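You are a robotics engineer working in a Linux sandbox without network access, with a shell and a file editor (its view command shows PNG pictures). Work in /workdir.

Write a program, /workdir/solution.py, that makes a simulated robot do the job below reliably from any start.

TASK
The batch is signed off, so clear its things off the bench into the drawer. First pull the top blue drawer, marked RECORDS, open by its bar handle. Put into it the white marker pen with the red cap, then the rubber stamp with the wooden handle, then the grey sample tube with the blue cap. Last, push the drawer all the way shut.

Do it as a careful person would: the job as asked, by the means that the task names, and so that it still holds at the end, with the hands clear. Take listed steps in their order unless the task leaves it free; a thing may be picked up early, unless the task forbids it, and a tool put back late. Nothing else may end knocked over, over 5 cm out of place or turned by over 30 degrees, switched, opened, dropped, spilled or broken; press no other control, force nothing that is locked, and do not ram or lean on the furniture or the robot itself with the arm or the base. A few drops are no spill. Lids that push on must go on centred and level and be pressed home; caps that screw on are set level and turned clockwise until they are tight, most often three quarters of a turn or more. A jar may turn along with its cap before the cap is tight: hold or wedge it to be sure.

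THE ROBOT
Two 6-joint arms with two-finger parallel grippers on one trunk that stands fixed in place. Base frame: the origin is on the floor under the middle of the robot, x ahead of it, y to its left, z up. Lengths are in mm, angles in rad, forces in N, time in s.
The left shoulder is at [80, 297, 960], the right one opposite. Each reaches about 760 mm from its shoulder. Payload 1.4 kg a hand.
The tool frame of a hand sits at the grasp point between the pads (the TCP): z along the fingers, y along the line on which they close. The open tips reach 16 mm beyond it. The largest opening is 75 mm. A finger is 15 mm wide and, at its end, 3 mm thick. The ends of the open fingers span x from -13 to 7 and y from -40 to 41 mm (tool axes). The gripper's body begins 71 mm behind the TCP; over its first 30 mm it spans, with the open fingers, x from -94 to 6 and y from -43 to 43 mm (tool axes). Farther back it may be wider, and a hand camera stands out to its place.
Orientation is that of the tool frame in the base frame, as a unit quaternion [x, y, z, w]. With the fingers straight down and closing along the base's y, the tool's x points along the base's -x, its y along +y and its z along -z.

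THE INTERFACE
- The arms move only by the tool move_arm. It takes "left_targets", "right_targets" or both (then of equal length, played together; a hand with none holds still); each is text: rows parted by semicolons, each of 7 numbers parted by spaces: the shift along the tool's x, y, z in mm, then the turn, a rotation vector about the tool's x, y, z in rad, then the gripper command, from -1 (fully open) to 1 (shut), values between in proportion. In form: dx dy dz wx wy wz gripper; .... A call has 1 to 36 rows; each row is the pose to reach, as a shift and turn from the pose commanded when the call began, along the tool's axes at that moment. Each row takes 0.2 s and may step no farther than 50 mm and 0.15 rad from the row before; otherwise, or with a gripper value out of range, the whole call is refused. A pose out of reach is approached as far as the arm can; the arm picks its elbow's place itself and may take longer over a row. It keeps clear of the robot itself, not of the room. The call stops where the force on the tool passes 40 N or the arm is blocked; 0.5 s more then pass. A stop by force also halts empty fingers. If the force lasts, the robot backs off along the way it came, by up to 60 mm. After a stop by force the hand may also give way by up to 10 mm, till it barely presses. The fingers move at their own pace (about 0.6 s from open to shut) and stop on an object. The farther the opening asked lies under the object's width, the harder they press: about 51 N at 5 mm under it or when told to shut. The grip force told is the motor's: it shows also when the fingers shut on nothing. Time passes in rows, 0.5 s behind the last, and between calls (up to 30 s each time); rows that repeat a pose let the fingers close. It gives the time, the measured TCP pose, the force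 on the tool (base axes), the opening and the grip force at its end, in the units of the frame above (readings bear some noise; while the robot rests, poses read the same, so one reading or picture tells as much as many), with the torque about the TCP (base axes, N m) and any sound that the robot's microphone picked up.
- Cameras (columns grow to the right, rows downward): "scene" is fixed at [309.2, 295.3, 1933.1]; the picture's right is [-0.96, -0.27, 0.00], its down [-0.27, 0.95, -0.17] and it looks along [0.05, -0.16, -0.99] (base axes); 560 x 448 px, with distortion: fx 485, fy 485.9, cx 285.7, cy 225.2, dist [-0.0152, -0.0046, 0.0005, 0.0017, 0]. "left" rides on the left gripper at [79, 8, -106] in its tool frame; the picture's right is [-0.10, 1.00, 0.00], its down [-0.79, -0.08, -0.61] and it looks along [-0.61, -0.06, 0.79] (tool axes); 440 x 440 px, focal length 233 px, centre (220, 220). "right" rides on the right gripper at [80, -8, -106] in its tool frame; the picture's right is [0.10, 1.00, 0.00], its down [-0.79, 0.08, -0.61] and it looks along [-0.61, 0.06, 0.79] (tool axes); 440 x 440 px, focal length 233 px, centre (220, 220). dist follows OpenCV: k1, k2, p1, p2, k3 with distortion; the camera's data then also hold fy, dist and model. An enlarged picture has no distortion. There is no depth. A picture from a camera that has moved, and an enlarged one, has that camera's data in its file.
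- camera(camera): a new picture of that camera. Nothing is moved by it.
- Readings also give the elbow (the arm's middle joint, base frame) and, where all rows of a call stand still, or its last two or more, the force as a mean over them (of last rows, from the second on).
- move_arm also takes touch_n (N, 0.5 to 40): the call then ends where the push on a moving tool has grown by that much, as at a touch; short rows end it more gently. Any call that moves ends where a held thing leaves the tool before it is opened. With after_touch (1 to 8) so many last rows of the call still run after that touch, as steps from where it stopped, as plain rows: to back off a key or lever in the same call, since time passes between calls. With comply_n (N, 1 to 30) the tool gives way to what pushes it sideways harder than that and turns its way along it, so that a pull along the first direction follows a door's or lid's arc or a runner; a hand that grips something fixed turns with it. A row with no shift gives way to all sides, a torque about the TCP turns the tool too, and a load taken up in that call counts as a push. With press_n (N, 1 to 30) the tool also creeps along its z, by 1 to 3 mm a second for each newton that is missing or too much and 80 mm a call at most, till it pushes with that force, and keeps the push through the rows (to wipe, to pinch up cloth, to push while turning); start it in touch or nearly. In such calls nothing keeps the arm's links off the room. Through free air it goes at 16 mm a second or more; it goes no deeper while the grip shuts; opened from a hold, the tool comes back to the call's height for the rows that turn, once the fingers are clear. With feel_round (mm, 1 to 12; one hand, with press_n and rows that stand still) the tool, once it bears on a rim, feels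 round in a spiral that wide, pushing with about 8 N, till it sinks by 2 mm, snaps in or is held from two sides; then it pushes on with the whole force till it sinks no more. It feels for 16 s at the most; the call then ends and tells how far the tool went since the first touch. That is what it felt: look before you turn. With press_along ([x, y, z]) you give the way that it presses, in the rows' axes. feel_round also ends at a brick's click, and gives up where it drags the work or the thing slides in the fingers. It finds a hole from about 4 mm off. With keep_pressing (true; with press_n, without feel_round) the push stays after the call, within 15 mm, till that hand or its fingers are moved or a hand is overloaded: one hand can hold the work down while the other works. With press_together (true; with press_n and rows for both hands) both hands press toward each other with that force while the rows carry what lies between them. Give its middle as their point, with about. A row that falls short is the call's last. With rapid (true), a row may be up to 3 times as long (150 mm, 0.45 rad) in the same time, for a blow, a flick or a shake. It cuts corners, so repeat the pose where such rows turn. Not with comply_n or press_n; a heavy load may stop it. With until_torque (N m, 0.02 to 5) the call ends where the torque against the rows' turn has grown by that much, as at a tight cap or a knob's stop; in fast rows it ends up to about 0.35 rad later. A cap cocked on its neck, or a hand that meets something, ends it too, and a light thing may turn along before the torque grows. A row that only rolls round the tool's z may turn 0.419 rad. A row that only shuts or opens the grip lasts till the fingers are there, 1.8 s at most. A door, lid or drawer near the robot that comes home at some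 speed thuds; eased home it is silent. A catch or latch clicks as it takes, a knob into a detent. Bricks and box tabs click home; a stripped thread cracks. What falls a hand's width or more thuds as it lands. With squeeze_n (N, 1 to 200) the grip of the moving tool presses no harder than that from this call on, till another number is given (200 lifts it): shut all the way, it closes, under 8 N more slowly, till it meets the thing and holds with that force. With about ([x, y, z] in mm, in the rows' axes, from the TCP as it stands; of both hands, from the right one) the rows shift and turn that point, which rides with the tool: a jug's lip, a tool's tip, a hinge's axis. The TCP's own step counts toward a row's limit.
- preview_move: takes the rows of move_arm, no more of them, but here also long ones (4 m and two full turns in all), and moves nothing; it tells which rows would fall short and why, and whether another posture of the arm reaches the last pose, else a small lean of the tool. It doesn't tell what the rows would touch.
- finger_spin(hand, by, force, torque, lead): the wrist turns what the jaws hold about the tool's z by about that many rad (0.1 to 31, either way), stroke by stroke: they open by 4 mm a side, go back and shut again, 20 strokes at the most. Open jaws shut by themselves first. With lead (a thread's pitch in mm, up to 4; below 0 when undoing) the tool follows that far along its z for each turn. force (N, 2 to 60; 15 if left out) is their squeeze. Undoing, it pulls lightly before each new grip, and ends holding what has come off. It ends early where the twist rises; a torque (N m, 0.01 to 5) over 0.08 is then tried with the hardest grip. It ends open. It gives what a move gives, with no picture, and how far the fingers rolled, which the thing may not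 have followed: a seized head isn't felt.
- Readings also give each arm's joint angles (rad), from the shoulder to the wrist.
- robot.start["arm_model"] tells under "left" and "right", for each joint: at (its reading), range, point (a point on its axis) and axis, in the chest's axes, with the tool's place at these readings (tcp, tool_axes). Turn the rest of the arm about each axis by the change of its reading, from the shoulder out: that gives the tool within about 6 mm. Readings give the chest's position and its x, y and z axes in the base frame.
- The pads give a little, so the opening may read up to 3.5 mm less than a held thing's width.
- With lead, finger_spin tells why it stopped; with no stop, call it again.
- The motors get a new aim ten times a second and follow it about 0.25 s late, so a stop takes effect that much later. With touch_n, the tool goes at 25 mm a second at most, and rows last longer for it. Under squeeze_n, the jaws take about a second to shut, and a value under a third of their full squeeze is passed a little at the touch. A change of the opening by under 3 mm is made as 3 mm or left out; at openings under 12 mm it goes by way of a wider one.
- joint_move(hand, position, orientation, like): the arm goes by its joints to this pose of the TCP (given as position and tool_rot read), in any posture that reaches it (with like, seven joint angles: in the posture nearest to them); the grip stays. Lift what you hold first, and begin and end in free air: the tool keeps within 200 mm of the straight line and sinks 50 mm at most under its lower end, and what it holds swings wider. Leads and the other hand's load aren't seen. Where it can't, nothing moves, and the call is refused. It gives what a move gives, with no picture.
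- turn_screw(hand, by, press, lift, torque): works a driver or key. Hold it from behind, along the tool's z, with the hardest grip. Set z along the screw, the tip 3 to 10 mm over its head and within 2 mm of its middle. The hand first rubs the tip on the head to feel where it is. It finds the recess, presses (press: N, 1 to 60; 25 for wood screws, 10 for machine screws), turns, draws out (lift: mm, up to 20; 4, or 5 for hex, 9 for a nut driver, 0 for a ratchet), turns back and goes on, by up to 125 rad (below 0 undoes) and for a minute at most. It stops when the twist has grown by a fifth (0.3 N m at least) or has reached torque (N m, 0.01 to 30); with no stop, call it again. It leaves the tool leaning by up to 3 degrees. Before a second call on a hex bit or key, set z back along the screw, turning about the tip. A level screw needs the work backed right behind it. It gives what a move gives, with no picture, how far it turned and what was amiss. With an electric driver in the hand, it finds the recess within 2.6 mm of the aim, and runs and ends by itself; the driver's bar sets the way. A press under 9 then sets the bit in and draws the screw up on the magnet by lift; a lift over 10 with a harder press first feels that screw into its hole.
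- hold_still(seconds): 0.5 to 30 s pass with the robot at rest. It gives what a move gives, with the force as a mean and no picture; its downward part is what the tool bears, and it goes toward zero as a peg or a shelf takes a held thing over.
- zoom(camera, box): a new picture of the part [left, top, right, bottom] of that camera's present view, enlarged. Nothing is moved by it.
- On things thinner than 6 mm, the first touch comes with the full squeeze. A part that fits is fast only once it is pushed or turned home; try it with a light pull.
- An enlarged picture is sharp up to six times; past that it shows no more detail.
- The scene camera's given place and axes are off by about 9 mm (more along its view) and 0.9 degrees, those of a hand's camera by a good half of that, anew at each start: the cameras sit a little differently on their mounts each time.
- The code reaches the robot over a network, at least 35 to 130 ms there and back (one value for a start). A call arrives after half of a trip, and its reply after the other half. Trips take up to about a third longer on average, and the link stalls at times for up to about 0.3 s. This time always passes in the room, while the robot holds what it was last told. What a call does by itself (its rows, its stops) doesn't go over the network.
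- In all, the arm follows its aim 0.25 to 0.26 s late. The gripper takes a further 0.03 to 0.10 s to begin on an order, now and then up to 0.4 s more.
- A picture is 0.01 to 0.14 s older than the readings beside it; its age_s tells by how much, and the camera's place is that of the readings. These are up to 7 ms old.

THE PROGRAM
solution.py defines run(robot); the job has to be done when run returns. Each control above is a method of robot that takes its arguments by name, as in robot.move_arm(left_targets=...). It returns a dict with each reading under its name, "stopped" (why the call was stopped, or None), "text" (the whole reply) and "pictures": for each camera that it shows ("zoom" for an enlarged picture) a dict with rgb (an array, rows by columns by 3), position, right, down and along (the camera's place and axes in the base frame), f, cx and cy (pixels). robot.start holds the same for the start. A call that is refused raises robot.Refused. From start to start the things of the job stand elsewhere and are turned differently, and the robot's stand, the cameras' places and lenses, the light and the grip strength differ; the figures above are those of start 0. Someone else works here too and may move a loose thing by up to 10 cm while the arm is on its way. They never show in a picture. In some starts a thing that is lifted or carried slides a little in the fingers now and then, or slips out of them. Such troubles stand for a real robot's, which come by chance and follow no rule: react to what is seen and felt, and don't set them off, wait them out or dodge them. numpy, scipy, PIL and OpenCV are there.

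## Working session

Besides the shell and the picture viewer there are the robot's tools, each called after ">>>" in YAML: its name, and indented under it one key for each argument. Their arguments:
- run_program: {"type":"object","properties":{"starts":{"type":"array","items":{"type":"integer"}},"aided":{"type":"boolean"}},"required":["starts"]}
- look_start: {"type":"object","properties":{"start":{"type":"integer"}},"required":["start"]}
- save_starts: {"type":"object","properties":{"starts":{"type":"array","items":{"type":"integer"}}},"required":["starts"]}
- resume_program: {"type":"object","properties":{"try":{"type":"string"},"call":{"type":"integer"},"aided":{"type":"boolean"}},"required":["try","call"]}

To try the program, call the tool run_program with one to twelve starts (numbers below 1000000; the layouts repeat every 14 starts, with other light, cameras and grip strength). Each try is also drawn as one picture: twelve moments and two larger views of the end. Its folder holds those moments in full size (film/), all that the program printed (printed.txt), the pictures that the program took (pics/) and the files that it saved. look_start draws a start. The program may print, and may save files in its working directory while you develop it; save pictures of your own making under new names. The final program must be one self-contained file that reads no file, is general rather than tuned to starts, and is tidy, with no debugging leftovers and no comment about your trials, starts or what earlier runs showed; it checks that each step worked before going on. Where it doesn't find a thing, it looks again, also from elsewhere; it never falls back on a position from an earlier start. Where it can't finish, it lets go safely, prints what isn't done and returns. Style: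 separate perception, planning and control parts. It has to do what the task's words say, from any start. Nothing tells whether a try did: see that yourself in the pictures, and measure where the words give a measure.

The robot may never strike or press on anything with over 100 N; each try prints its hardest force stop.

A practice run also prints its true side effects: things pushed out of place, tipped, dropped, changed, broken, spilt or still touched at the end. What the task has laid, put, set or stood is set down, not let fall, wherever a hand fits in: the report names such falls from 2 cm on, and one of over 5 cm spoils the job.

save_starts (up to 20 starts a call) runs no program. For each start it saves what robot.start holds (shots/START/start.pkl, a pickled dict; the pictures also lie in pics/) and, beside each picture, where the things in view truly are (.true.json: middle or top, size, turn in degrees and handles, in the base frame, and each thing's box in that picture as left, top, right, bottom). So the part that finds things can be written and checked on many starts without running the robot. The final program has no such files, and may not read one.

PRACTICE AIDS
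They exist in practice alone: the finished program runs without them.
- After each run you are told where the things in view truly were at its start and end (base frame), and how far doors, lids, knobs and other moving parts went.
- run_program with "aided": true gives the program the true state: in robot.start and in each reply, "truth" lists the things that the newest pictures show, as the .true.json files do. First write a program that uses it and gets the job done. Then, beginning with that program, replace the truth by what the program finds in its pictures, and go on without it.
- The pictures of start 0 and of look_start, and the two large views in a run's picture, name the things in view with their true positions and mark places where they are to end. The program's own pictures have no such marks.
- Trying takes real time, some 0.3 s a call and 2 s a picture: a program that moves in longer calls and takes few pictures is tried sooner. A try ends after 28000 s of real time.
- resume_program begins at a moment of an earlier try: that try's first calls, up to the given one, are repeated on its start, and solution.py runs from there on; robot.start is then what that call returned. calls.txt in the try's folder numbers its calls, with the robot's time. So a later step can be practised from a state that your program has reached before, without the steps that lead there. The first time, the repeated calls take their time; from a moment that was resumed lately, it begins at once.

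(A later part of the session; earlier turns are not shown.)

```bash
cd /workdir; cat dev/parts/20_perception.py
```

```text
# ======================================================================================
# Perception: the bench edge, the drawer's bars, the things and the hand's own fingertips
# ======================================================================================

# The outline of an open finger as the hand camera sees it, in the tool frame.
FINGER_OUTLINE = np.array([(-33, 38.4, -17), (-22, 38.4, 0), (-9.5, 38.4, 16), (5, 38.4, 16), (5, 40, 16),
                           (5, 43, 0), (5, 45.5, -12), (5, 50.5, -24)])


@dataclass(frozen=True, eq=False)
class Picture:
    """A picture without distortion. `camera` gives its pose for a vector of `doubts` unit-sized errors."""
    rgb: np.ndarray
    focal: np.ndarray
    centre: np.ndarray
    camera: Callable
    doubts: int = 0
    covered: np.ndarray = False  # where the hand hides the room

    @classmethod
    def from_reply(cls, data):
        focal, centre = np.array([data["f"], data.get("fy", data["f"])]), np.array([data["cx"], data["cy"]]) - 0.5
        rgb = np.ascontiguousarray(data["rgb"])
        if data.get("dist") is not None:
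            matrix = np.array([[focal[0], 0, centre[0]], [0, focal[1], centre[1]], [0, 0, 1]])
            rgb = cv2.undistort(rgb, matrix, np.array(data["dist"], float))
        pose = shift(*data["position"])
        pose[:3, :3] = Rotation.from_matrix(np.c_[data["right"], data["down"], data["along"]]).as_matrix()
        return cls(rgb, focal, centre, lambda errors: pose)

    @property
    def pose(self):
        return self.camera(np.zeros(self.doubts))

    def pixels(self, seen):
        """Where points given in the camera frame show."""
        return seen[..., :2] / np.maximum(seen[..., 2:], 5) * self.focal + self.centre

    def project(self, points):
        return self.pixels(apply(inv(self.pose), points))

    def rays(self, pixels):
        return np.c_[(pixels - self.centre) / self.focal, np.ones(len(pixels))]

    def on_level(self, pixel, height):
        ray = self.pose[:3, :3] @ self.rays(np.array([pixel]))[0]
        return place(self.pose) + ray * (height - self.pose[2, 3]) / min(ray[2], -0.01)

    def sample(self, image, points, outside=0.0):
        where = self.project(points).astype(np.float32)
        return cv2.remap(image.astype(np.float32), where[..., 0], where[..., 1], cv2.INTER_LINEAR, borderValue=outside)

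    def fill(self, pixel_sets):
        mask = np.zeros(self.rgb.shape[:2], np.uint8)
        for pixels in pixel_sets:
            hull = cv2.convexHull(np.clip(pixels, -2000, 2000).astype(np.float32))
            cv2.fillConvexPoly(mask, np.round(hull * 16).astype(np.int32), 1, shift=4)
        return mask > 0

    @cached_property
    def free(self):
        free = np.zeros(self.rgb.shape[:2], bool)
        free[3:-3, 3:-3] = True
        return free & ~np.asarray(self.covered)

    @cached_property
    def log_rgb(self):
        return np.log(cv2.GaussianBlur(self.rgb.astype(np.float32), (0, 0), 0.8) + 6)

    @cached_property
    def chroma(self):
        """The log ratios of red and of blue to green, with the room's grey as the zero."""
        green = self.log_rgb[..., 1]
        a, b = self.log_rgb[..., 0] - green, self.log_rgb[..., 2] - green
        grey = (abs(a) < 0.2) & (abs(b + 0.07) < 0.22) & (b - a < 0.17) & (green > np.percentile(green, 40))
        return (a - np.median(a[grey]), b - np.median(b[grey])) if grey.any() else (a, b)

    @cached_property
    def colours(self):
        a, b = self.chroma
        return {"red": (a > 0.36) & (b > -0.45 * a),
                "wood": (a - b > 0.33) & (a > 0.1) & (-b > 0.55 * a) & (-b < 2.4 * a),
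                "blue": (b - a > 0.42) & (b > 0.25),
                "cabinet": b - a > 0.21}


def grown(mask, by):
    return cv2.dilate(mask.astype(np.uint8), cv2.getStructuringElement(cv2.MORPH_ELLIPSE, (2 * by + 1,) * 2)) > 0


def middle_pixel(mask):
    moments = cv2.moments(mask.view(np.uint8))
    return np.array([moments["m10"], moments["m01"]]) / moments["m00"]


def edge_points(mask, free):
    """The points between pixels where a mask ends."""
    y1, x1 = np.nonzero((mask[:, 1:] != mask[:, :-1]) & free[:, 1:] & free[:, :-1])
    y2, x2 = np.nonzero((mask[1:] != mask[:-1]) & free[1:] & free[:-1])
    return np.r_[np.c_[x1 + 0.5, y1], np.c_[x2, y2 + 0.5]]


def softened(misfit, scale=1.0):
    """Residuals that grow only with the root of a large misfit."""
    return misfit / (1 + (misfit / scale) ** 2) ** 0.25


def edge_residuals(misfit, bleed):
    """Residuals for an outline's misfits in pixels. A long outline counts as 30 points, and it may lie about
    `bleed` inside or outside all round, as blur and threshold have it."""
    all_round = np.clip(misfit, -4 * bleed, 4 * bleed).mean()
    return np.r_[softened(misfit - all_round) * np.sqrt(30 / max(len(misfit), 30)), all_round / bleed]


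@dataclass(frozen=True)
class Fit:
    pose: np.ndarray
    errors: np.ndarray      # of the camera, in units of its doubts
    covariance: np.ndarray  # of these errors
    cost: float
    anchored: bool = False  # the thing is where it was first seen


def fit_level_pose(picture, residuals, guess, leash, errors=0.0, anchor=None):
    """Slides and turns a pose on its level, and corrects the camera, till the residuals (a function of the
    pose in the camera frame) are least. `leash` tells how sure x, y and heading are, round the anchor."""
    n = picture.doubts
    frame = shift(*place(guess)) @ turn(Z, heading_of(guess))
    in_frame = inv(frame) @ guess
    start, expected = np.zeros(n + 3), np.zeros(n + 3)
    start[:n] = errors
    if anchor is not None:
        expected[n:n + 2] = place(inv(frame) @ anchor)[:2] / leash[:2]

    def pose_for(x):
        dx, dy, angle = x[n:] * leash
        return frame @ shift(dx, dy) @ turn(Z, angle) @ in_frame

    def all_residuals(x):
        return np.r_[x - expected, residuals(inv(picture.camera(x[:n])) @ pose_for(x))]

    found = least_squares(all_residuals, start, lambda x: approx_fprime(x, all_residuals, 1e-3), ftol=1e-3, max_nfev=30)
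    return Fit(pose_for(found.x), found.x[:n], inv(found.jac.T @ found.jac)[:n, :n], found.cost)


def find_bench(picture):
    """The bench frame, up to a shift along the edge, from the longest step from dark floor to bright top."""
    along, out = np.arange(-900, 900, 6.0), np.arange(280, 900, 3.0)
    grid = np.stack(np.broadcast_arrays(out[:, None], along, BENCH_TOP), -1)
    brightness = np.where(picture.free & picture.rgb.any(-1), picture.log_rgb[..., 1], np.nan)

    def best_line(heading):
        image = picture.sample(brightness, apply(turn(Z, heading), grid), np.nan)
        step = np.nan_to_num(np.clip(image[4:] - image[:-4], -0.3, 0.3)).sum(1)
        row = np.argmax(step)
        near = np.arange(max(row - 3, 0), min(row + 4, len(step)))
        return step[row], heading, np.average(out[near + 2], weights=np.maximum(step[near], 1e-6) ** 3)

    coarse = max(map(best_line, np.arange(-150, 150, 1.0) * DEG))[1]
    strength, heading, distance = max(map(best_line, coarse + np.arange(-1, 1, 0.1) * DEG))
    return turn(Z, heading) @ shift(distance) if strength > 10 else None


def find_front_end(picture, world):
    """How far along the bench the right end of the open drawer's blue front lies from where it is thought
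    to be; None if it doesn't show."""
    x, y = np.arange(-20, 41, 3.0), np.arange(-110, 111, 2.0)
    grid = np.stack(np.broadcast_arrays(FRONT_FACE - world.opening + x[:, None], y - FRONT_HALF_WIDTH, FRONT_TOP), -1)
    a, b = picture.chroma
    blue = uniform_filter1d(picture.sample(b - a, apply(world.bench, grid)), 4, axis=0)
    along = uniform_filter1d(blue[np.argmax(blue[:, -25:].mean(1))], 16)
    step = along[24:-8] - along[8:-24]
    return y[16 + np.argmax(step)] if step.max() > 0.12 else None


def outline_distance(pixels, points):
    """Signed distance of points from the convex outline round some pixels."""
    hull = pixels[cv2.convexHull(pixels.astype(np.float32), returnPoints=False)[:, 0]]
    side = np.roll(hull, -1, 0) - hull
    normal = side[:, ::-1] * (1, -1) / (norm(side, axis=1, keepdims=True) + 1e-9)
    return (points @ normal.T - np.sum(hull * normal, 1)).max(1)


def same_place(kind, pose, other, within):
    return norm(middle_of(kind, pose) - middle_of(kind, other)) < within and stands(pose) == stands(other)


class ThingFinder:
    """Finds one thing in one picture, by fitting its outline to the patches of its colour.
    `seen` stands for a pose of the thing in the camera frame."""

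    def __init__(self, picture, world, kind):
        self.picture, self.world, self.kind = picture, world, kind
        self.known, self.to_camera = world.things.get(kind), inv(picture.pose)
        mask = (picture.colours[kind.colour] & picture.free).astype(np.uint8)
        mask = cv2.morphologyEx(mask, cv2.MORPH_CLOSE, np.ones((3, 3), np.uint8))
        outlines = sorted(cv2.findContours(mask, cv2.RETR_EXTERNAL, cv2.CHAIN_APPROX_NONE)[0], key=cv2.contourArea)
        patches = [cv2.drawContours(np.zeros_like(mask), [outline], 0, 1, -1) > 0 for outline in outlines[:-25:-1]]
        self.patches = np.array([patch for patch in patches if patch.sum() >= 5], bool).reshape(-1, *mask.shape)
        self.middles = np.reshape([middle_pixel(patch) for patch in self.patches], (-1, 2))
        behind_others = np.zeros_like(mask)
        for *centre, radius in moved_balls(self.to_camera, world.thing_balls(set(world.things) - {kind})):
            if centre[2] > 20:
                pixel = picture.pixels(np.array(centre)).astype(int).tolist()
                cv2.circle(behind_others, pixel, int((radius + 4) * picture.focal[0] / centre[2]), 1, -1)
        self.free = picture.free & ((mask > 0) | (behind_others == 0))

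    def find(self):
        """The Fit, or None. The place where the thing was last is tried first; elsewhere more of it must show."""
        best, best_quality = None, 0.75
        if self.known is not None:
            fit, quality = self.refine(self.known, 28, 0.0)
            if quality > 0.8 and same_place(self.kind, fit.pose, self.known, 70):
                return fit
        for patch, pixel in zip(self.patches[:5], self.middles):
            for guess in self.guesses(patch, pixel):
                fit, quality = self.refine(guess, 18, 0.4)
                if quality > best_quality:
                    best, best_quality = fit, quality
                if quality > 0.95:
                    break
        return best

    def likely_pixels(self):
        """The middles of the patches that might be the thing, the nearest to where it was first."""
        pixels = [pixel for patch, pixel in zip(self.patches, self.middles) if self.rest_poses(patch, pixel)]
        if self.known is None:
            return pixels
        return sorted(pixels, key=lambda pixel: norm(pixel - self.picture.project(place(self.known)[None])[0]))

    def outlines(self, seen):
        return [self.picture.pixels(apply(seen, part)) for part in self.kind.parts]

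    def in_front(self, covers, part, seen):
        """The outlines of those covers that lie on the camera's side of a part."""
        eye = -place(seen) @ seen[:3, :3]
        joints = [np.clip(cover.mean(0), part.min(0), part.max(0)) for cover in covers]
        return [self.picture.pixels(apply(seen, cover)) for cover, joint in zip(covers, joints)
                if (eye - joint) @ (cover.mean(0) - joint) > 0]

    def bare_areas(self, seen):
        """Where the picture should show each coloured part."""
        kind, fill = self.kind, self.picture.fill
        return [fill([outline]) & self.free & ~fill(self.in_front(kind.plain + kind.labels, part, seen))
                for part, outline in zip(kind.parts, self.outlines(seen))]

    def misfit(self, edges, seen):
        """How far each edge point lies outside the outline."""
        misfit = np.inf
        for part, outline in zip(self.kind.parts, self.outlines(seen)):
            hidden = [-outline_distance(cover, edges) for cover in self.in_front(self.kind.plain, part, seen)]
            misfit = np.minimum(misfit, np.max([outline_distance(outline, edges)] + hidden, 0))
        for label in self.in_front(self.kind.labels, self.kind.parts[0], seen):
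            misfit = np.where(outline_distance(label, edges) < 1.5, np.maximum(misfit, 0), misfit)
        return misfit

    def patches_near(self, seen, reach):
        """The mask of all patches whose middles lie within so many mm of the coloured parts."""
        apart = np.min([outline_distance(outline, self.middles) for outline in self.outlines(seen)], 0)
        return self.patches[apart < reach * self.picture.focal[0] / norm(place(seen))].any(0)

    def centred(self, pose, mask):
        """The pose, slid on its level so that what shows of the thing has the same middle as the mask."""
        model = np.any(self.bare_areas(self.to_camera @ pose), 0)
        if not (model.any() and mask.any()):
            return pose
        height = apply(pose, np.concatenate(self.kind.parts))[:, 2].mean()
        expected, found = (self.picture.on_level(middle_pixel(area), height) for area in (model, mask))
        return shift(*np.clip(found - expected, -40, 40)[:2]) @ pose

    def rest_poses(self, patch, pixel):
        """For each way to rest, on the bench or in the drawer, that might give this patch: poses all round."""
        picture, world, result = self.picture, self.world, []
        coloured = np.concatenate(self.kind.parts[:1] if self.kind is MARKER else self.kind.parts)
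        rests = self.kind.rests if self.kind in world.handled else self.kind.rests[:1]
        for level, inset in ((BENCH_TOP, world.bench_inset), (DRAWER_FLOOR, world.drawer_inset)):
            for rest in rests if level == BENCH_TOP or world.opening else ():
                middle = apply(rest, (coloured.min(0) + coloured.max(0))[None] / 2)[0]
                spot = picture.on_level(pixel, level + middle[2])
                poses = shift(*spot[:2], level) @ turn(Z, np.arange(24) * 15 * DEG) @ shift(*-middle[:2]) @ rest
                area = picture.fill(self.outlines(self.to_camera @ poses[0])).sum()
                if inset(spot) > (-70 if picture.doubts else -25) and 0.25 < patch.sum() / max(area, 1) < 2.5:
                    result.append(poses)
        return result

    def guesses(self, patch, pixel):
        """The likeliest poses for a patch."""
        def likeness(pose):
            mask = self.patches_near(self.to_camera @ pose, 18)
            model = np.any(self.bare_areas(self.to_camera @ self.centred(pose, mask)), 0)
            return np.count_nonzero(model & mask) / max(np.count_nonzero(model | mask), 1) * mask.sum() / patch.sum()

        peaks = []
        for poses in self.rest_poses(patch, pixel):
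            score = np.array([likeness(pose) for pose in poses])
            peak = (score >= np.roll(score, 1)) & (score >= np.roll(score, -1)) & (score > 0.3)
            peaks += sorted(zip(score[peak], poses[peak]), key=lambda item: -item[0])[:3]
        return [pose for _, pose in sorted(peaks, key=lambda item: -item[0])[:5]]

    def refine(self, guess, reach, least_shown):
        """The Fit from a first guess that is up to `reach` off, and its quality (1 at best)."""
        picture, mask = self.picture, self.patches_near(self.to_camera @ guess, reach)
        edges = edge_points(mask, self.free)
        edges = edges[::len(edges) // 200 + 1]
        if len(edges) < 25:
            return None, 0.0

        def residuals(seen):
            return edge_residuals(self.misfit(edges, seen), 0.5)

        fit = fit_level_pose(picture, residuals, self.centred(guess, mask), (60, 60, 1))
        fitting = abs(self.misfit(edges, inv(picture.camera(fit.errors)) @ fit.pose)) < 4
        if fitting.mean() < 0.6:
            return None, 0.0
        edges = edges[fitting]
        fit = fit_level_pose(picture, residuals, fit.pose, (60, 60, 1), fit.errors)
        anchor = self.world.anchors.get(self.kind)
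        if picture.doubts and anchor is not None and same_place(self.kind, fit.pose, anchor, 70):
            unmoved = fit_level_pose(picture, residuals, fit.pose, (4, 4, 1), fit.errors, anchor)
            fit = replace(unmoved, anchored=True) if unmoved.cost < fit.cost + 7 else fit
        if self.world.inset(middle_of(self.kind, fit.pose)) < -20 or fit.errors @ fit.errors > 22:
            return None, 0.0
        fallen = self.kind.standing_grip and not stands(fit.pose)
        overlap = self.overlap(inv(picture.camera(fit.errors)) @ fit.pose, least_shown)
        return fit, overlap - fit.cost / 250 - 0.05 * bool(fallen)

    def overlap(self, seen, least_shown):
        """How well the patches and the thing's coloured parts cover each other, where the picture shows them.
        It has to show about half of the thing, and the share `least_shown` of each part."""
        outlines, bare, mask = self.outlines(seen), self.bare_areas(seen), self.patches_near(seen, 6)
        whole = np.array([cv2.contourArea(cv2.convexHull(outline.astype(np.float32))) for outline in outlines])
        areas = [self.picture.fill([outline]) & self.free for outline in outlines]
        shown = np.sum(areas, (1, 2))
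        missing = any(area.sum() > 12 and (area & grown(mask, 1)).sum() < 0.25 * area.sum() for area in bare)
        if missing or shown.sum() < 0.45 * whole.sum() or np.any(shown < least_shown * whole):
            return 0.0
        core = ~grown(~np.any(bare, 0), 1)
        return 1 - ((core & ~mask).sum() + (mask & ~grown(np.any(areas, 0), 1)).sum()) / max(core.sum(), 1)


class FingertipFinder:
    """Finds how far the hand camera sits from its given place, by the outline of the open fingers."""

    def __init__(self, mount):
        self.given = mount
        self.shifts = np.array(combinations(*[np.arange(-15, 15.1, 1.2)] * 3)).T
        self.evidence = np.zeros(len(self.shifts))
        corners = np.array([FINGER_OUTLINE * (1, side, 1) for side in (-1, 1)])
        self.points = np.linspace(corners[:, :-1], corners[:, 1:], 9)[1::2].reshape(-1, 3)
        self.tangents = np.tile(np.diff(corners, axis=1).reshape(-1, 3), (4, 1))

    def add(self, picture):
        """Takes in one more picture and gives the camera's mount."""
        to_camera = inv(self.given)
        tangent = unit(picture.pixels(apply(to_camera, self.points + 0.01 * self.tangents))
                       - picture.pixels(apply(to_camera, self.points)))
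        where = picture.pixels(apply(to_camera, self.points - self.shifts[:, None])).astype(np.float32)
        by_x, by_y = (cv2.remap(slope, where[..., 0], where[..., 1], cv2.INTER_LINEAR)
                      for slope in np.gradient(picture.log_rgb, axis=(1, 0)))
        self.evidence += np.sqrt(norm(by_x * tangent[:, 1:] - by_y * tangent[:, :1], axis=-1)).mean(1)
        weights = np.maximum(self.evidence / self.evidence.max() - 0.97, 0)
        weights[norm(self.shifts - self.shifts[np.argmax(self.evidence)], axis=1) > 4] = 0
        return shift(*np.average(self.shifts, 0, weights)) @ self.given


def hidden_by_hand(picture, mount, gap):
    outline = FINGER_OUTLINE + (0, (gap - WIDEST_GAP) / 2, 0)
    tip, root = outline[:7], np.r_[outline[[0, 6, 7]], finger_corners(gap, 1)[-4:]]
    body = np.array(combinations((-94, 8), (-52, 52), (-60, -95))).T
    parts = [part * (1, side, 1) for part in (tip, root) for side in (-1, 1)] + [body]
    covered = grown(picture.fill(picture.pixels(apply(inv(mount), part)) for part in parts), 5)
    covered[int(0.7 * len(covered)):] = True
    return covered


class HandCamera:
    """Prepares an arm's pictures and keeps the arm's model true to them, as a Kalman filter does."""

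    FIRST_DOUBT = np.r_[np.array([2.0, 2.5, 3.0, 4.0, 2.5, 2.5]) * DEG, 12, 12, 5]

    def __init__(self, arm):
        self.arm = arm
        self.fingertips = FingertipFinder(arm.mount)
        self.root = np.diag(self.FIRST_DOUBT)
        self.posture = None

    def picture(self, data, posture, gap):
        picture = Picture.from_reply(data)
        if gap > WIDEST_GAP - 2:
            self.arm.mount = self.fingertips.add(picture)
        moved = 0.0 if self.posture is None else min(norm(posture - self.posture), 2.0)
        drift = self.FIRST_DOUBT * (0.07 + 0.25 * moved)
        self.root = np.linalg.cholesky(self.root @ self.root.T + np.diag(drift ** 2))
        self.posture = posture
        return replace(picture, camera=self.pose, doubts=9, covered=hidden_by_hand(picture, self.arm.mount, gap))

    def pose(self, errors):
        return self.arm.tool(self.posture, self.arm.errors + self.root @ errors) @ self.arm.mount

    def learn(self, fit):
        self.arm.errors = self.arm.errors + self.root @ fit.errors
        self.root = self.root @ np.linalg.cholesky(fit.covariance)


def find_bars(picture, bench, span):
    """Fits the bench frame to the drawers' bars: long grey ridges on blue, with no blue over the top one.
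    The search covers `span` to either side of the frame's origin. Gives a Fit or None."""
    y, z = np.arange(-span - 200, span + 200, 3.0), np.arange(380, 990, 2.5)
    slopes = np.arange(-0.21, 0.22, 0.015)
    pivot = np.clip(apply(inv(bench), place(picture.pose)[None])[0, 1], -span, span)
    blue_mask = np.where(picture.free, picture.colours["cabinet"], np.nan)

    def plane(slope):
        return apply(bench, np.stack(np.broadcast_arrays(0, y, z[:, None] + slope * (y - pivot)), -1))

    blue = np.array([picture.sample(blue_mask, plane(slope), np.nan) for slope in slopes])
    ridge = np.nan_to_num(np.minimum(np.roll(blue, 6, 1), np.roll(blue, -6, 1)) - blue).clip(0)
    length = uniform_filter1d(ridge, 64, axis=2, mode="constant")
    over = uniform_filter1d(uniform_filter1d(np.nan_to_num(blue), 64, axis=2), 16, axis=1)
    merit = length - 2 * np.roll(over, -48, 1) - abs(z - BAR_HEIGHTS[0])[:, None] / 600
    merit[:, abs(z - BAR_HEIGHTS[0]) > 95] = -1
    merit[:, :, abs(y) > span + 60] = -1
    tilt, row, column = np.unravel_index(np.argmax(merit), merit.shape)
    if merit[tilt, row, column] < 0.22:
        return None

    edges = edge_points(picture.colours["cabinet"], picture.free)
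    rays = picture.rays(edges)
    to_bench = inv(bench) @ picture.pose
    hits = plane_hits(to_bench, rays)
    sides, ends = [], []
    for height in BAR_HEIGHTS:
        rows = np.flatnonzero(abs(z - z[row] - height + BAR_HEIGHTS[0]) < (1 if height == BAR_HEIGHTS[0] else 35))
        t, r = np.unravel_index(np.argmax(length[:, rows, column]), (len(slopes), len(rows)))
        if length[t, rows[r], column] < 0.22:
            continue
        line = np.nan_to_num(blue[t, rows[r]], nan=-1)
        first, last = longest_run(uniform_filter1d(ridge[t, rows[r]], 9) > 0.3, line)
        above = hits[:, 2] - z[rows[r]] - slopes[t] * (hits[:, 1] - pivot)
        own = np.flatnonzero((abs(above) < 15) & (hits[:, 1] > y[first] + 15) & (hits[:, 1] < y[last] - 15))
        own = own[::len(own) // 100 + 1]
        sides.append(np.c_[rays[own], np.full(len(own), height), np.sign(above[own])])
        for end, way in ((first, -1), (last, 1)):
            beyond = line[np.clip(end + way * np.arange(2, 9), 0, len(y) - 1)]
            if beyond.min() >= 0 and beyond.mean() > 0.7:
                ends.append((*picture.rays(picture.project(plane(slopes[t])[None, rows[r], end]))[0], way))
    return fit_bars(picture, bench, np.concatenate(sides), np.reshape(ends, (-1, 4)), span)


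def plane_hits(camera, rays):
    """Where rays of a camera, posed in the bench frame, meet the plane of the bars."""
    ways = rays @ camera[:3, :3].T
    return place(camera) - ways * camera[0, 3] / np.maximum(ways[:, :1], 1e-3)


def longest_run(ridge, blue):
    """The first and last index of the longest stretch of ridge, carried on for as long as it is not blue."""
    bounds = np.flatnonzero(np.diff(np.r_[0, ridge, 0])).reshape(-1, 2)
    middle = int(bounds[np.argmax(np.diff(bounds))].mean()) if len(bounds) else 0
    stops = np.flatnonzero((uniform_filter1d(blue.clip(0), 3) > 0.6) | (blue < 0))
    return stops[stops < middle].max(initial=-1) + 1, stops[stops > middle].min(initial=len(blue)) - 1


def fit_bars(picture, bench, sides, ends, span):
    """`sides` holds rays that graze a bar, with its height and the side; `ends` rays to a bar's end, with the way."""
    def side_misfit(seen):
        camera = inv(seen)
        ways = sides[:, :3] @ camera[:3, :3].T
        to_bar = np.c_[np.full(len(sides), -camera[0, 3]), sides[:, 3] - camera[2, 3]]
        passing = (to_bar[:, 0] * ways[:, 2] - to_bar[:, 1] * ways[:, 0]) / norm(ways[:, ::2], axis=1)
        return (passing * sides[:, 4] - BAR_THICKNESS / 2) / norm(to_bar, axis=1) * picture.focal[0]

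    def residuals(seen):
        end_misfit = plane_hits(inv(seen), ends[:, :3])[:, 1] - ends[:, 3] * BAR_HALF_LENGTH
        return np.r_[edge_residuals(side_misfit(seen), 1.0), softened(end_misfit / 5)]

    searching = span > 100
    if len(sides) < 30 or (searching and len(set(ends[:, 3])) < 2):
        return None
    fit = fit_level_pose(picture, residuals, bench, (4, span, 0.012) if searching else (1, 6, 0.004))
    misfit = side_misfit(inv(picture.camera(fit.errors)) @ fit.pose)
    return fit if np.median(abs(misfit - np.median(misfit))) < 1.0 and fit.errors @ fit.errors < 40 else None
```

```bash
cd /workdir; cat dev/debug.py dev/sum.sh dev/lib.py dev/tp.py; ls runs
```

```text
# ---- DEV HOOKS
import time as _time, traceback as _tb, pickle as _pk
np.set_printoptions(precision=1, suppress=True, linewidth=170)
_LOG = []; _IMS = []; _REC = []; _J = {}
def _log(*a): _LOG.append(' '.join(str(x) for x in a))
def _fmt(a):
    if isinstance(a, Hand): return a.side
    if isinstance(a, Kind): return a.name
    if isinstance(a, Grasp):
        t = _J['job'].world.things.get(a.kind)
        return 'G(%s s%.1f gap%.0f tilt%s)' % (a.kind.name, a.score, a.gap, t is not None and round(np.degrees(np.arccos(np.clip(-(t @ a.hold)[2, 2], -1, 1)))))
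    if isinstance(a, np.ndarray): return str(place(a).round()) if a.shape == (4, 4) else 'arr'
    if isinstance(a, tuple): return '(' + ','.join(map(_fmt, a)) + ')'
    if callable(a): return getattr(a, '__name__', 'f')
    if isinstance(a, float): return '%.1f' % a
    return str(a)[:30]
_D = [0]
def _wrap(cls, name, after=None):
    f = getattr(cls, name)
    def g(self, *a, **k):
        i = len(_LOG); _LOG.append(''); _D[0] += 1; t0 = _time.process_time(); r = 'EXC'
        try:
            r = f(self, *a, **k); return r
        finally:
            _D[0] -= 1
            _LOG[i] = '%s%s(%s)->%s %s [%.1fs]' % (' ' * _D[0], name, ','.join(map(_fmt, a)), _fmt(r), after(self, *a) if after else '', _time.process_time() - t0)
    setattr(cls, name, g)
def _lag(h, *a): return 'lag%s gap%.1f t%.0f' % (place(h.tool) - place(h.arm.tool(h.goal)), h.gap, h.reading['time_s'])
for _n in 'park look_from_above look look_over search survey find_drawer sight_bar come_to_bar grip_bar regain_bar open_drawer shut_drawer choose_move line_up take set_down confirm move_once stow let_go'.split(): _wrap(Job, _n)
_wrap(Job, 'go', lambda j, h, *a: '%s ' % place(h.tool).round() + _lag(h))
for _n in ('slide_drawer', 'push_home'): _wrap(Job, _n, lambda j, h, *a: 'opening %.1f ' % j.measured_opening(h) + _lag(h))
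_wrap(Job, 'plan_pull', lambda j, *a: '%s %s %s' % (j.pull.openings[-1], j.pull.tools[0, :3, 2], j.pull.tools[-1, :3, 2]) if j.pull else '')
for _n in ('glide', 'settle', 'lower_onto', 'shut'): _wrap(Hand, _n, _lag)
_send = Hand.send
def _send2(self, *a, **k):
    r = _send(self, *a, **k)
    if not r: _log(' ' * _D[0] + 'STOP', self.reading['stopped'], [(x, self.reading[x]) for x in self.reading if 'reach' in x], self.reading[self.side + '_ft_force'], place(self.tool), 'q', self.posture.round(2).tolist(), self.reading[self.side + '_joint angles'][2], 'to', a[0][-1].round(2).tolist())
    snd = [l for l in self.reading['text'].split('\n') if 'sound' in l.lower() or 'heard' in l.lower()]
    if snd: _log(' ' * _D[0] + 'SOUND', snd)
    return r
Hand.send = _send2
def _show(P):
    if not _IMS or _IMS[-1][0] is not P:
        im = P.rgb.copy(); im[grown(P.free, 1) & ~P.free] = (200, 200, 0); cv2.putText(im, str(len(_IMS)), (5, 22), 0, .7, (255, 255, 0), 2); _IMS.append((P, im))
    return _IMS[-1][1]
def _snap(P, **more):
    _show(P); w = _J['job'].world; c = getattr(P.camera, '__self__', None)
    cam = dict(pose=P.pose) if c is None else dict(side=c.arm.side, posture=c.posture.copy(), errors=c.arm.errors.copy(), root=c.root.copy(), mount=c.arm.mount.copy(), given=c.fingertips.given,
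                                                 gap=next(h.gap for h in _J['job'].hands if h.arm is c.arm))
    _REC.append(dict(n=len(_IMS) - 1, focal=P.focal, centre=P.centre, cam=cam, bench=w.bench, opening=w.opening, found=w.drawer_found, handled=[k.name for k in w.handled],
                     things={k.name: v for k, v in w.things.items()}, anchors={k.name: v for k, v in w.anchors.items()}, **more))
_find = ThingFinder.find
def _find2(self):
    f = _find(self); P = self.picture; im = _show(P); _snap(P, what=self.kind.name, result=f and f.pose)
    if f:
        seen = inv(P.camera(f.errors)) @ f.pose
        for px in self.outlines(seen): cv2.polylines(im, [(cv2.convexHull(px.astype(np.float32)) * 16).astype(np.int32)], True, (0, 255, 0), 1, cv2.LINE_AA, 4)
        _log(' ' * _D[0] + '#%d %s %s h%.0f%s c%.0f e%.1f%s' % (len(_IMS) - 1, self.kind.name, middle_of(self.kind, f.pose).round(), heading_of(f.pose) / DEG, '' if stands(f.pose) or self.kind is MARKER else ' LYING', f.cost, f.errors @ f.errors, '' if f.anchored or not P.doubts else ' NEW'))
    return f
ThingFinder.find = _find2
_bars = find_bars
def find_bars(P, bench, span):
    f = _bars(P, bench, span); im = _show(P); _snap(P, what='bars', frame=bench, span=span, result=f and f.pose)
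    if f:
        for z in BAR_HEIGHTS:
            pts = apply(inv(P.camera(f.errors)) @ f.pose, np.linspace((0, -107, z), (0, 107, z), 12))
            for u in P.pixels(pts[pts[:, 2] > 10]): cv2.circle(im, tuple(int(v) for v in u), 2, (0, 255, 0), -1)
    _log(' ' * _D[0] + '#%d bars' % (len(_IMS) - 1), f and '%s c%.0f e%.1f' % (place(f.pose), f.cost, f.errors @ f.errors))
    return f
_learn = HandCamera.learn
def _learn2(self, fit):
    a = self.arm.tool(self.posture); _learn(self, fit); d = inv(a) @ self.arm.tool(self.posture)
    _LOG[-1] += ' jump%s' % place(d)
HandCamera.learn = _learn2
_init = Job.__init__
def _init2(self, robot): _J['job'] = self; _init(self, robot)
Job.__init__ = _init2
_run = run
def run(robot):
    try: _run(robot)
    except Exception: _log(_tb.format_exc()); print(_tb.format_exc()[-600:])
    for h in _J['job'].hands: _log(h.side, 'errors', h.arm.errors[:6] / DEG, h.arm.errors[6:], 'mount', place(h.arm.mount) - place(h.camera.fingertips.given))
    _pk.dump((_REC, [cv2.imencode('.png', P.rgb)[1] for P, _ in _IMS]), open('rec.pkl', 'wb'))
    open('log.txt', 'w').write('\n'.join(_LOG) + '\n')
    ims = [cv2.resize(im[:320] if P.doubts else im, (330, 240) if P.doubts else (240, 240), interpolation=cv2.INTER_AREA) for P, im in _IMS]
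    for k in range(0, len(ims), 36):
        W = np.zeros((240 * ((len(ims[k:k + 36]) + 5) // 6), 330 * 6, 3), np.uint8)
        for i, im in enumerate(ims[k:k + 36]): W[i // 6 * 240:i // 6 * 240 + 240, i % 6 * 330:i % 6 * 330 + im.shape[1]] = im
        cv2.imwrite('views%d.png' % (k // 36), ((W[..., ::-1] / 255.) ** .8 * 255).astype(np.uint8))
#!/bin/bash
# dev/sum.sh RUNPREFIX : anomalies in each log
for d in /workdir/runs/$1*; do echo "== $(basename $d): $(grep -c 'move_once' $d/log.txt) moves; $(tail -n 1 $d/printed.txt | cut -c1-60)"
grep -nE 'STOP|SOUND|Traceback|Error|LYING|(take|set_down|confirm|line_up|go|grip_bar|slide_drawer|push_home|sight_bar|come_to_bar|lower_onto)\(.*->(False|EXC)|search\(|on_bench\)|->\(None' $d/log.txt | sed -E 's/\[[0-9.]+s\]$//; s/: +/: /; s/the readings are.*//' | cut -c1-${2:-130} | head -${3:-14}; done
import glob,pickle,json,time,sys
for _f in sorted(glob.glob('/workdir/dev/parts/[1-5]*.py')): exec(compile(open(_f).read(),_f,'exec'))
sys.path.insert(0,'/workdir/dev'); from show import grid
np.set_printoptions(precision=2,suppress=True,linewidth=170)
def load(s):
    d=pickle.load(open(f'/workdir/shots/{s}/start.pkl','rb'));T={}
    for c in ('left','right','scene'):
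        for t in json.load(open(f'/workdir/shots/{s}/pics/000_{c}.true.json'))['things']: T[t['name']]=t
    return d,T
NAMES={MARKER:'marker pen',STAMP:'rubber stamp',TUBE:'short tool tube'}
def true_pose(kind,t): return shift(*t['centre'][:2],850)@turn(Z,t['yaw']*DEG)@kind.rests[0]
def true_bench(t): return shift(*t['handles'][0][:2])@turn(Z,np.arctan2(-t['axis'][1],-t['axis'][0]))
def layout(s):
    T={}
    for k in (s%14,s%14+14): T.update(load(k)[1])
    w=World(); w.bench=true_bench(T['top right drawer']); w.drawer_found=True
    for k,n in NAMES.items():
        if n in T: w.things[k]=true_pose(k,T[n])
    return w
def tool_of(r,h):
    p=shift(*r[h+'_position']); p[:3,:3]=Rotation.from_quat(r[h+'_tool_rot']).as_matrix(); return p
def cam_of(pic):
    p=shift(*pic['position']); p[:3,:3]=np.c_[pic['right'],pic['down'],pic['along']]; return p
def q_of(r,h): return np.array(r[h+'_joint angles'])[[0,1,3,4,5,6]]
def draw(im,P,kind,pose,c=(0,255,0)):
    for part in kind.parts: cv2.polylines(im,[(cv2.convexHull(P.project(apply(pose,part)).astype(np.float32))*16).astype(np.int32)],True,c,1,cv2.LINE_AA,4)
def outline_free(im,P): im[grown(P.free,1)&~P.free]=(255,255,0)
BYNAME={k.name:k for k in KINDS}
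def replay(run):
    """yields (record, picture, world)"""
    R,I=pickle.load(open(run+'/rec.pkl','rb'))
    for r in R:
        rgb=cv2.imdecode(I[r['n']],1); c=r['cam']
        if 'pose' in c: P=Picture(rgb,r['focal'],r['centre'],lambda e,p=c['pose']:p)
        else:
            arm=ArmModel(c['side'],c['given']); hc=HandCamera(arm); arm.mount=c['mount']; arm.errors=c['errors']; hc.root=c['root']; hc.posture=c['posture']
            P=Picture(rgb,r['focal'],r['centre'],hc.pose,9); P=replace(P,covered=hidden_by_hand(P,arm.mount,c['gap']))
        w=World(); w.bench=r['bench']; w.opening=r['opening']; w.drawer_found=r['found']; w.handled={BYNAME[n] for n in r['handled']}
        w.things={BYNAME[n]:v for n,v in r['things'].items()}; w.anchors={BYNAME[n]:v for n,v in r['anchors'].items()}
        yield r,P,w
exec(open('/workdir/dev/lib.py').read())
def py(t): z=t[:3,2]; return (round(np.degrees(np.arctan2(-z[2],z[0]))),round(np.degrees(np.arcsin(z[1]))),int(np.sign(t[1,0])))
def ang(t): z=t[:3,2]; return round(np.degrees(np.arccos(-z[2])))
for s in map(int,sys.argv[1:]):
    d,_=load(s); w=layout(s); t0=time.time()
    A={h:ArmModel(h,inv(tool_of(d,h))@cam_of(d['pictures'][h])) for h in('left','right')}
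    Q={h:q_of(d,h) for h in A}
    none=np.zeros((0,4))
    pulls=[plan_pull(free_space(w,A[h],none)) for h in A]
    print('L',s,'things',len(w.things),[p and '%s %d %.1f y%d %s %s'%(p.arm.side,p.openings[-1],p.score,p.tools[0,1,3],py(p.tools[0]),py(p.tools[-1])) for p in pulls],'%.1fs'%(time.time()-t0))
    pull=max([p for p in pulls if p],key=lambda p:p.score); w.opening=pull.openings[-1]
    for k in KINDS:
        if k not in w.things: continue
        t0=time.time(); sp=free_space(w,A['left'],none,k)
        G=plan_grasps(sp,w,k); g=plan_transfer(sp,w,k,plan_landing_in_drawer)
        if g is None:
            g=plan_transfer(sp,w,k,plan_landing_on_bench)
            print('   ',k.name,len(G),'NO DIRECT; bench:',g and (ang(w.things[k]@g.hold),w.local(place(plan_landing_on_bench(sp,w,g)[0]))),'%.1fs'%(time.time()-t0)); del w.things[k]; continue
        land,sc=plan_landing_in_drawer(sp,w,g); t1=time.time()
        tool=w.things[k]@g.hold; q0=A['left'].solve(lifted(tool)); q1=A['left'].solve(leaving_poses(land@inv(g.held))[0])
        cs=replace(sp,touchable_balls=none,gap=g.width).holding(k,g.held)
        r=plan_route(cs,q0,q1,carrying_leeway(w,k,g.held,w.things[k])); t2=time.time()
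        vs=free_space(w,A['left'],none); vs=replace(vs,boxes=vs.boxes+(OVER_THE_THINGS,))
        V=plan_views(vs,apply(w.things[k],k.balls[:,:3]),(210,330),(.5,1.6),A['left'].solve(tool@shift(z=-45)))
        print('   ',k.name,len(G),'tilt',ang(tool),'gap',g.gap,'gs %.1f'%g.score,'land',w.local(middle_of(k,land)).round(),'ls %.1f'%sc,'route',None if r is None else len(r),'views',len(V),'%.1f %.1f %.1fs'%(t1-t0,t2-t1,time.time()-t2))
        w.things[k]=land
002_start1
003_start0
004_start0
005_start9
006_start0
007_start0
007_start2
007_start4
009_start2
010_start1
011_start0
012_start0
013_start15
013_start16
013_start17
013_start18
013_start19
013_start20
014_start21
014_start22
014_start23
014_start24
014_start25
014_start26
014_start27
015_start17
015_start21
015_start23
015_start24
015_start25
015_start27
```

```bash
cd /workdir; cat runs/015_start27/log.txt | cut -c1-170 | head -150; ls runs/015_start27
```

```text
survey()->None  [1.4s]
 look_from_above((marker pen,rubber stamp,sample tube))->None  [0.4s]
  #1 marker pen [207. 749. 859.] h157 c10 e0.0
  #2 rubber stamp [379. 376. 875.] h-89 c13 e0.0
  #3 sample tube [356. 539. 898.] h58 c8 e0.0
find_drawer()->None  [0.7s]
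 go(left,arr)->True [396. 133. 978.] lag[ 0.4 -0.9 -1.2] gap75.0 t5 [0.0s]
 #4 bars [478.4 248.    0. ] c3 e3.0 jump[ 0.8 -2.6  8. ]
open_drawer()->None  [2.3s]
 plan_pull([<<run_path>.Hand object at 0x)->right 340.0 [ 0.9  0.  -0.3] [ 0.4  0.5 -0.7] [0.9s]
 park(left)->None  [0.1s]
  go(left,arr)->True [ 195.   68. 1103.] lag[-0.3  1.8  2.6] gap75.0 t12 [0.0s]
 come_to_bar(right,0,[150, 125, 100, 75])->True  [0.0s]
  go(right,arr)->True [415. 108. 788.] lag[-2.8 -1.2 -3. ] gap75.0 t20 [0.0s]
 sight_bar(right)->True  [0.4s]
  #5 bars [478.  248.4   0. ] c6 e1.0 jump[ 9.4  5.5 -1. ]
 plan_pull([<<run_path>.Hand object at 0x)->right 340.0 [ 0.9  0.  -0.3] [ 0.4  0.5 -0.7] [0.4s]
 come_to_bar(right,0,[70, 55.0])->True  [0.0s]
  go(right,arr)->True [472. 164. 766.] lag[1.3 0.7 1.1] gap75.0 t22 [0.0s]
 sight_bar(right)->True  [0.3s]
  #6 bars [478.1 247.8   0. ] c6 e2.8 jump[0.5 3.5 4.9]
 grip_bar(right,0)->True  [0.2s]
  glide([500. 191. 751.])->True lag[0.5 0.3 0.3] gap45.9 t26 [0.0s]
  settle()->None lag[0.5 0.3 0.3] gap45.9 t26 [0.0s]
  sight_bar(right)->True  [0.2s]
   #7 bars [479.1 247.3   0. ] c5 e0.5 jump[-1.5  1.1  1.8]
  glide([518. 210. 742.])->True lag[ 0.8 -0.8  1. ] gap45.9 t28 [0.0s]
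  settle(3)->None lag[ 0.8 -0.8  1. ] gap45.9 t28 [0.0s]
  shut(40)->None lag[1.8 0.3 1.9] gap12.0 t30 [0.0s]
 slide_drawer(right,340.0,20.0)->True opening 320.4 lag[15.7 12.2  9.3] gap11.7 t38 [0.0s]
 glide([294. -55. 786.])->True lag[-2.  -2.9 -1.9] gap45.6 t42 [0.0s]
stow(marker pen)->None  [4.4s]
 look_from_above(<generator object Job.stow.<lo)->None  [0.3s]
  #8 marker pen [207. 749. 859.] h157 c10 e0.0
  #9 rubber stamp [379. 377. 875.] h-89 c6 e0.0
  #10 sample tube [355. 540. 899.] h60 c5 e0.0
 move_once(marker pen)->None  [4.1s]
  park(right)->None  [0.2s]
   go(right,arr)->True [ 294. -167. 1003.] lag[ 0.2 -2.1  3.4] gap74.7 t50 [0.1s]
  confirm(left,marker pen)->True  [0.6s]
   look_over(left,arr,marker pen,arr)->True  [0.6s]
    go(left,arr)->True [ 308.  585. 1018.] lag[ 1.3  3.7 -0.1] gap75.0 t56 [0.0s]
    look(left,marker pen)->True  [0.5s]
     #11 sample tube [355. 541. 899.] h67 c10 e2.7 jump[  5.9 -10.6 -10.9]
     #11 marker pen [207. 750. 859.] h156 c3 e0.8 jump[0.5 0.  0.9]
  choose_move(left,marker pen)->(G(marker pen s8.2 gap75 tilt7),plan_landing_in_drawer)  [1.4s]
  line_up(left,G(marker pen s8.2 gap75 tilt7))->True  [0.7s]
   go(left,arr)->True [200. 745. 914.] lag[-0.8  0.7  1.5] gap75.0 t64 [0.0s]
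   look(left,marker pen)->True  [0.3s]
    #12 marker pen [207. 749. 859.] h158 c4 e1.4 jump[ 1.1 -5.4 -4.2]
   glide([202. 746. 890.])->True lag[-0.3 -0.3 -1.3] gap75.0 t67 [0.0s]
   settle()->None lag[-0.3 -0.3 -1.3] gap75.0 t67 [0.0s]
   look(left,marker pen)->True  [0.4s]
    #13 marker pen [208. 749. 859.] h159 c4 e0.3 jump[ 0.8 -1.1 -0.2]
  take(left,G(marker pen s8.2 gap75 tilt7))->True  [0.0s]
   glide([204. 749. 876.])->True lag[-0.9 -1.2  0.9] gap75.0 t68 [0.0s]
   lower_onto([204. 749. 868.],12)->True lag[0.6 0.5 5.4] gap75.0 t73 [0.0s]
    glide([204. 749. 872.])->True lag[-0.  -1.6  4.4] gap75.0 t70 [0.0s]
    glide([204. 749. 868.])->True lag[-0.4 -1.1  7.7] gap75.0 t71 [0.0s]
    glide([204. 749. 864.])->True lag[-0.9 -0.6 12.3] gap75.0 t72 [0.0s]
    glide([204. 749. 876.])->True lag[0.6 0.5 5.4] gap75.0 t73 [0.0s]
   shut(25)->None lag[2.4 0.5 5.5] gap15.0 t77 [0.0s]
   glide([204. 747. 903.])->True lag[ 1.6 -1.6 -2.2] gap15.0 t78 [0.0s]
  set_down(left,G(marker pen s8.2 gap75 tilt7),plan_landing_in_drawer)->True  [0.7s]
   glide([393. 165. 707.])->True lag[-2.8  1.   1. ] gap15.0 t93 [0.0s]
   lower_onto([393. 165. 695.],30)->True lag[-0.9  1.   1.6] gap14.7 t98 [0.0s]
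    glide([393. 165. 703.])->True lag[-2.6  1.   4.9] gap14.7 t94 [0.0s]
    glide([393. 165. 699.])->True lag[-1.7  1.8  8.7] gap14.7 t95 [0.0s]
    glide([393. 165. 695.])->True lag[-1.3  1.9 12.7] gap14.7 t96 [0.0s]
    glide([393. 165. 708.])->True lag[-0.9  1.   1.6] gap14.7 t98 [0.0s]
  glide([389. 161. 752.])->True lag[-3.8  3.5 -2.6] gap75.0 t101 [0.0s]
  look(left,marker pen)->True  [0.3s]
   #14 marker pen [395. 165. 686.] h135 c4 e0.3 jump[-4.4  0.2 -0.1]
stow(rubber stamp)->None  [3.1s]
 look_from_above(<generator object Job.stow.<lo)->None  [0.2s]
  #15 rubber stamp [379. 377. 875.] h-89 c5 e0.0
  #16 sample tube [355. 540. 899.] h67 c6 e0.0
 move_once(rubber stamp)->None  [2.9s]
  park(right)->None  [0.0s]
  confirm(left,rubber stamp)->True  [0.5s]
   look_over(left,arr,rubber stamp,arr)->True  [0.5s]
    go(left,arr)->True [346. 221. 923.] lag[1.3 0.9 1.4] gap75.0 t106 [0.0s]
    look(left,rubber stamp)->True  [0.4s]
     #17 sample tube [355. 541. 899.] h87 c4 e3.8 jump[ -5.6 -12.    0.6]
     #17 rubber stamp [380. 377. 875.] h-89 c2 e0.4 jump[ 3.  -1.9  1.2]
  choose_move(left,rubber stamp)->(G(rubber stamp s8.6 gap75 tilt7),plan_landing_in_drawer)  [0.8s]
  line_up(left,G(rubber stamp s8.6 gap75 tilt7))->True  [0.7s]
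   go(left,arr)->True [370. 379. 957.] lag[-0.4  1.  -0.6] gap75.0 t111 [0.1s]
   look(left,rubber stamp)->True  [0.3s]
    #18 rubber stamp [380. 377. 875.] h-88 c3 e0.5 jump[ 4.6  1.6 -4.3]
   glide([373. 377. 935.])->True lag[-0.4  2.3 -2.1] gap75.0 t114 [0.0s]
   settle()->None lag[-0.1 -1.3  0.5] gap75.0 t117 [0.0s]
   look(left,rubber stamp)->True  [0.2s]
    #19 rubber stamp [380. 377. 875.] h-88 c3 e0.1 jump[ 0.6  0.4 -1. ]
  take(left,G(rubber stamp s8.6 gap75 tilt7))->True  [0.0s]
   glide([376. 377. 913.])->True lag[-1.3  0.1 -1.7] gap75.0 t119 [0.0s]
   settle(2)->None lag[-1.1 -0.8 -0.7] gap75.0 t120 [0.0s]
   shut(25)->None lag[-1.  -1.4 -0.7] gap30.0 t122 [0.0s]
   glide([374. 377. 948.])->True lag[-0.6 -0.6  0.2] gap30.0 t124 [0.0s]
  set_down(left,G(rubber stamp s8.6 gap75 tilt7),plan_landing_in_drawer)->True  [0.4s]
   glide([470.  56. 752.])->True lag[-2.8  1.8 -4.3] gap30.0 t132 [0.0s]
   lower_onto([470.  56. 740.],30)->True lag[-3.2  2.1  2.2] gap30.0 t137 [0.0s]
    glide([470.  56. 748.])->True lag[-2.2  1.4 -2.4] gap30.0 t134 [0.0s]
    glide([470.  56. 744.])->True lag[-2.2  1.4  1.6] gap30.0 t135 [0.0s]
    glide([470.  56. 740.])->True lag[-1.8  1.1  5.6] gap30.0 t136 [0.0s]
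    glide([470.  56. 745.])->True lag[-3.2  2.1  2.2] gap30.0 t137 [0.0s]
  glide([466.  60. 790.])->True lag[-1.2  1.3 -0.7] gap75.0 t141 [0.0s]
  look(left,rubber stamp)->True  [0.3s]
   #20 rubber stamp [469.  55. 702.] h-135 c3 e0.6 jump[-0.2 -2.9  6.3]
stow(sample tube)->None  [2.9s]
 look_from_above(<generator object Job.stow.<lo)->None  [0.1s]
  #21 sample tube [355. 540. 899.] h87 c6 e0.0
 move_once(sample tube)->None  [2.8s]
  park(right)->None  [0.0s]
  confirm(left,sample tube)->True  [0.4s]
   look_over(left,arr,sample tube,arr)->True  [0.4s]
    go(left,arr)->True [ 402.  447. 1062.] lag[-1.7  0.2 -0.9] gap75.0 t147 [0.1s]
    look(left,sample tube)->True  [0.3s]
     #22 sample tube [355. 541. 899.] h87 c2 e0.5 jump[ 4.1  0.4 -3.6]
  choose_move(left,sample tube)->(G(sample tube s8.0 gap75 tilt14),plan_landing_in_drawer)  [0.9s]
  line_up(left,G(sample tube s8.0 gap75 tilt14))->True  [0.6s]
   go(left,arr)->True [348. 544. 981.] lag[-0.3  0.7 -3.1] gap75.0 t156 [0.1s]
   look(left,sample tube)->True  [0.3s]
    #23 sample tube [355. 540. 899.] h87 c2 e0.4 jump[-2.  -1.1 -6.9]
   glide([354. 541. 962.])->True lag[-0.5 -0.2 -3.3] gap75.0 t160 [0.0s]
   settle()->None lag[-0.9 -0.3 -0.1] gap75.0 t161 [0.0s]
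   look(left,sample tube)->True  [0.2s]
    #24 sample tube [355. 540. 899.] h81 c2 e0.1 jump[-0.4 -0.1 -0.7]
  take(left,G(sample tube s8.0 gap75 tilt14))->True  [0.0s]
   glide([359. 538. 940.])->True lag[-1.2  0.5 -4. ] gap75.0 t163 [0.0s]
   settle(2)->None lag[ 0.2 -0.1  0.5] gap75.0 t165 [0.0s]
   shut(25)->None lag[1.8 2.  3.7] gap31.8 t168 [0.0s]
   glide([356. 540. 975.])->True lag[-0.8  1.1 -0.1] gap31.8 t169 [0.0s]
  set_down(left,G(sample tube s8.0 gap75 tilt14),plan_landing_in_drawer)->True  [0.4s]
   glide([295. 154. 779.])->True lag[-1.4  0.9 -1.9] gap31.8 t179 [0.0s]
   lower_onto([295. 154. 767.],30)->True lag[-4.6 -0.9  1.7] gap31.8 t185 [0.0s]
    glide([295. 154. 775.])->True lag[-1.4  0.9 -3. ] gap31.8 t180 [0.0s]
    glide([295. 154. 771.])->True lag[-2.2  1.1 -1.1] gap31.8 t181 [0.0s]
    glide([295. 154. 767.])->True lag[-3.5 -0.3  2.6] gap31.8 t182 [0.0s]
    glide([295. 154. 763.])->True lag[-5.7 -1.9  6.3] gap31.8 t183 [0.0s]
    glide([295. 154. 769.])->True lag[-4.6 -0.9  1.7] gap31.8 t185 [0.0s]
  glide([301. 163. 813.])->True lag[0.6 0.5 1.1] gap74.7 t189 [0.0s]
  look(left,sample tube)->True  [0.3s]
   #25 sample tube [292. 158. 726.] h-14 c1 e0.6 jump[ 4.8 -3.8  4.1]
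shut_drawer()->EXC  [0.5s]
 park(left)->None  [0.2s]
  go(left,arr)->True [ 152.   46. 1000.] lag[-0.   0.1 -0.1] gap74.7 t196 [0.1s]
 regain_bar(right)->None  [0.2s]
  come_to_bar(right,320.4,[55.0, 45.0])->True  [0.1s]
   go(right,arr)->True [294. -54. 777.] lag[-1.5 -1.9 -2.6] gap74.7 t201 [0.1s]
calls.txt
film
film.png
log.txt
pics
printed.txt
rec.pkl
solution.py
views0.png
```

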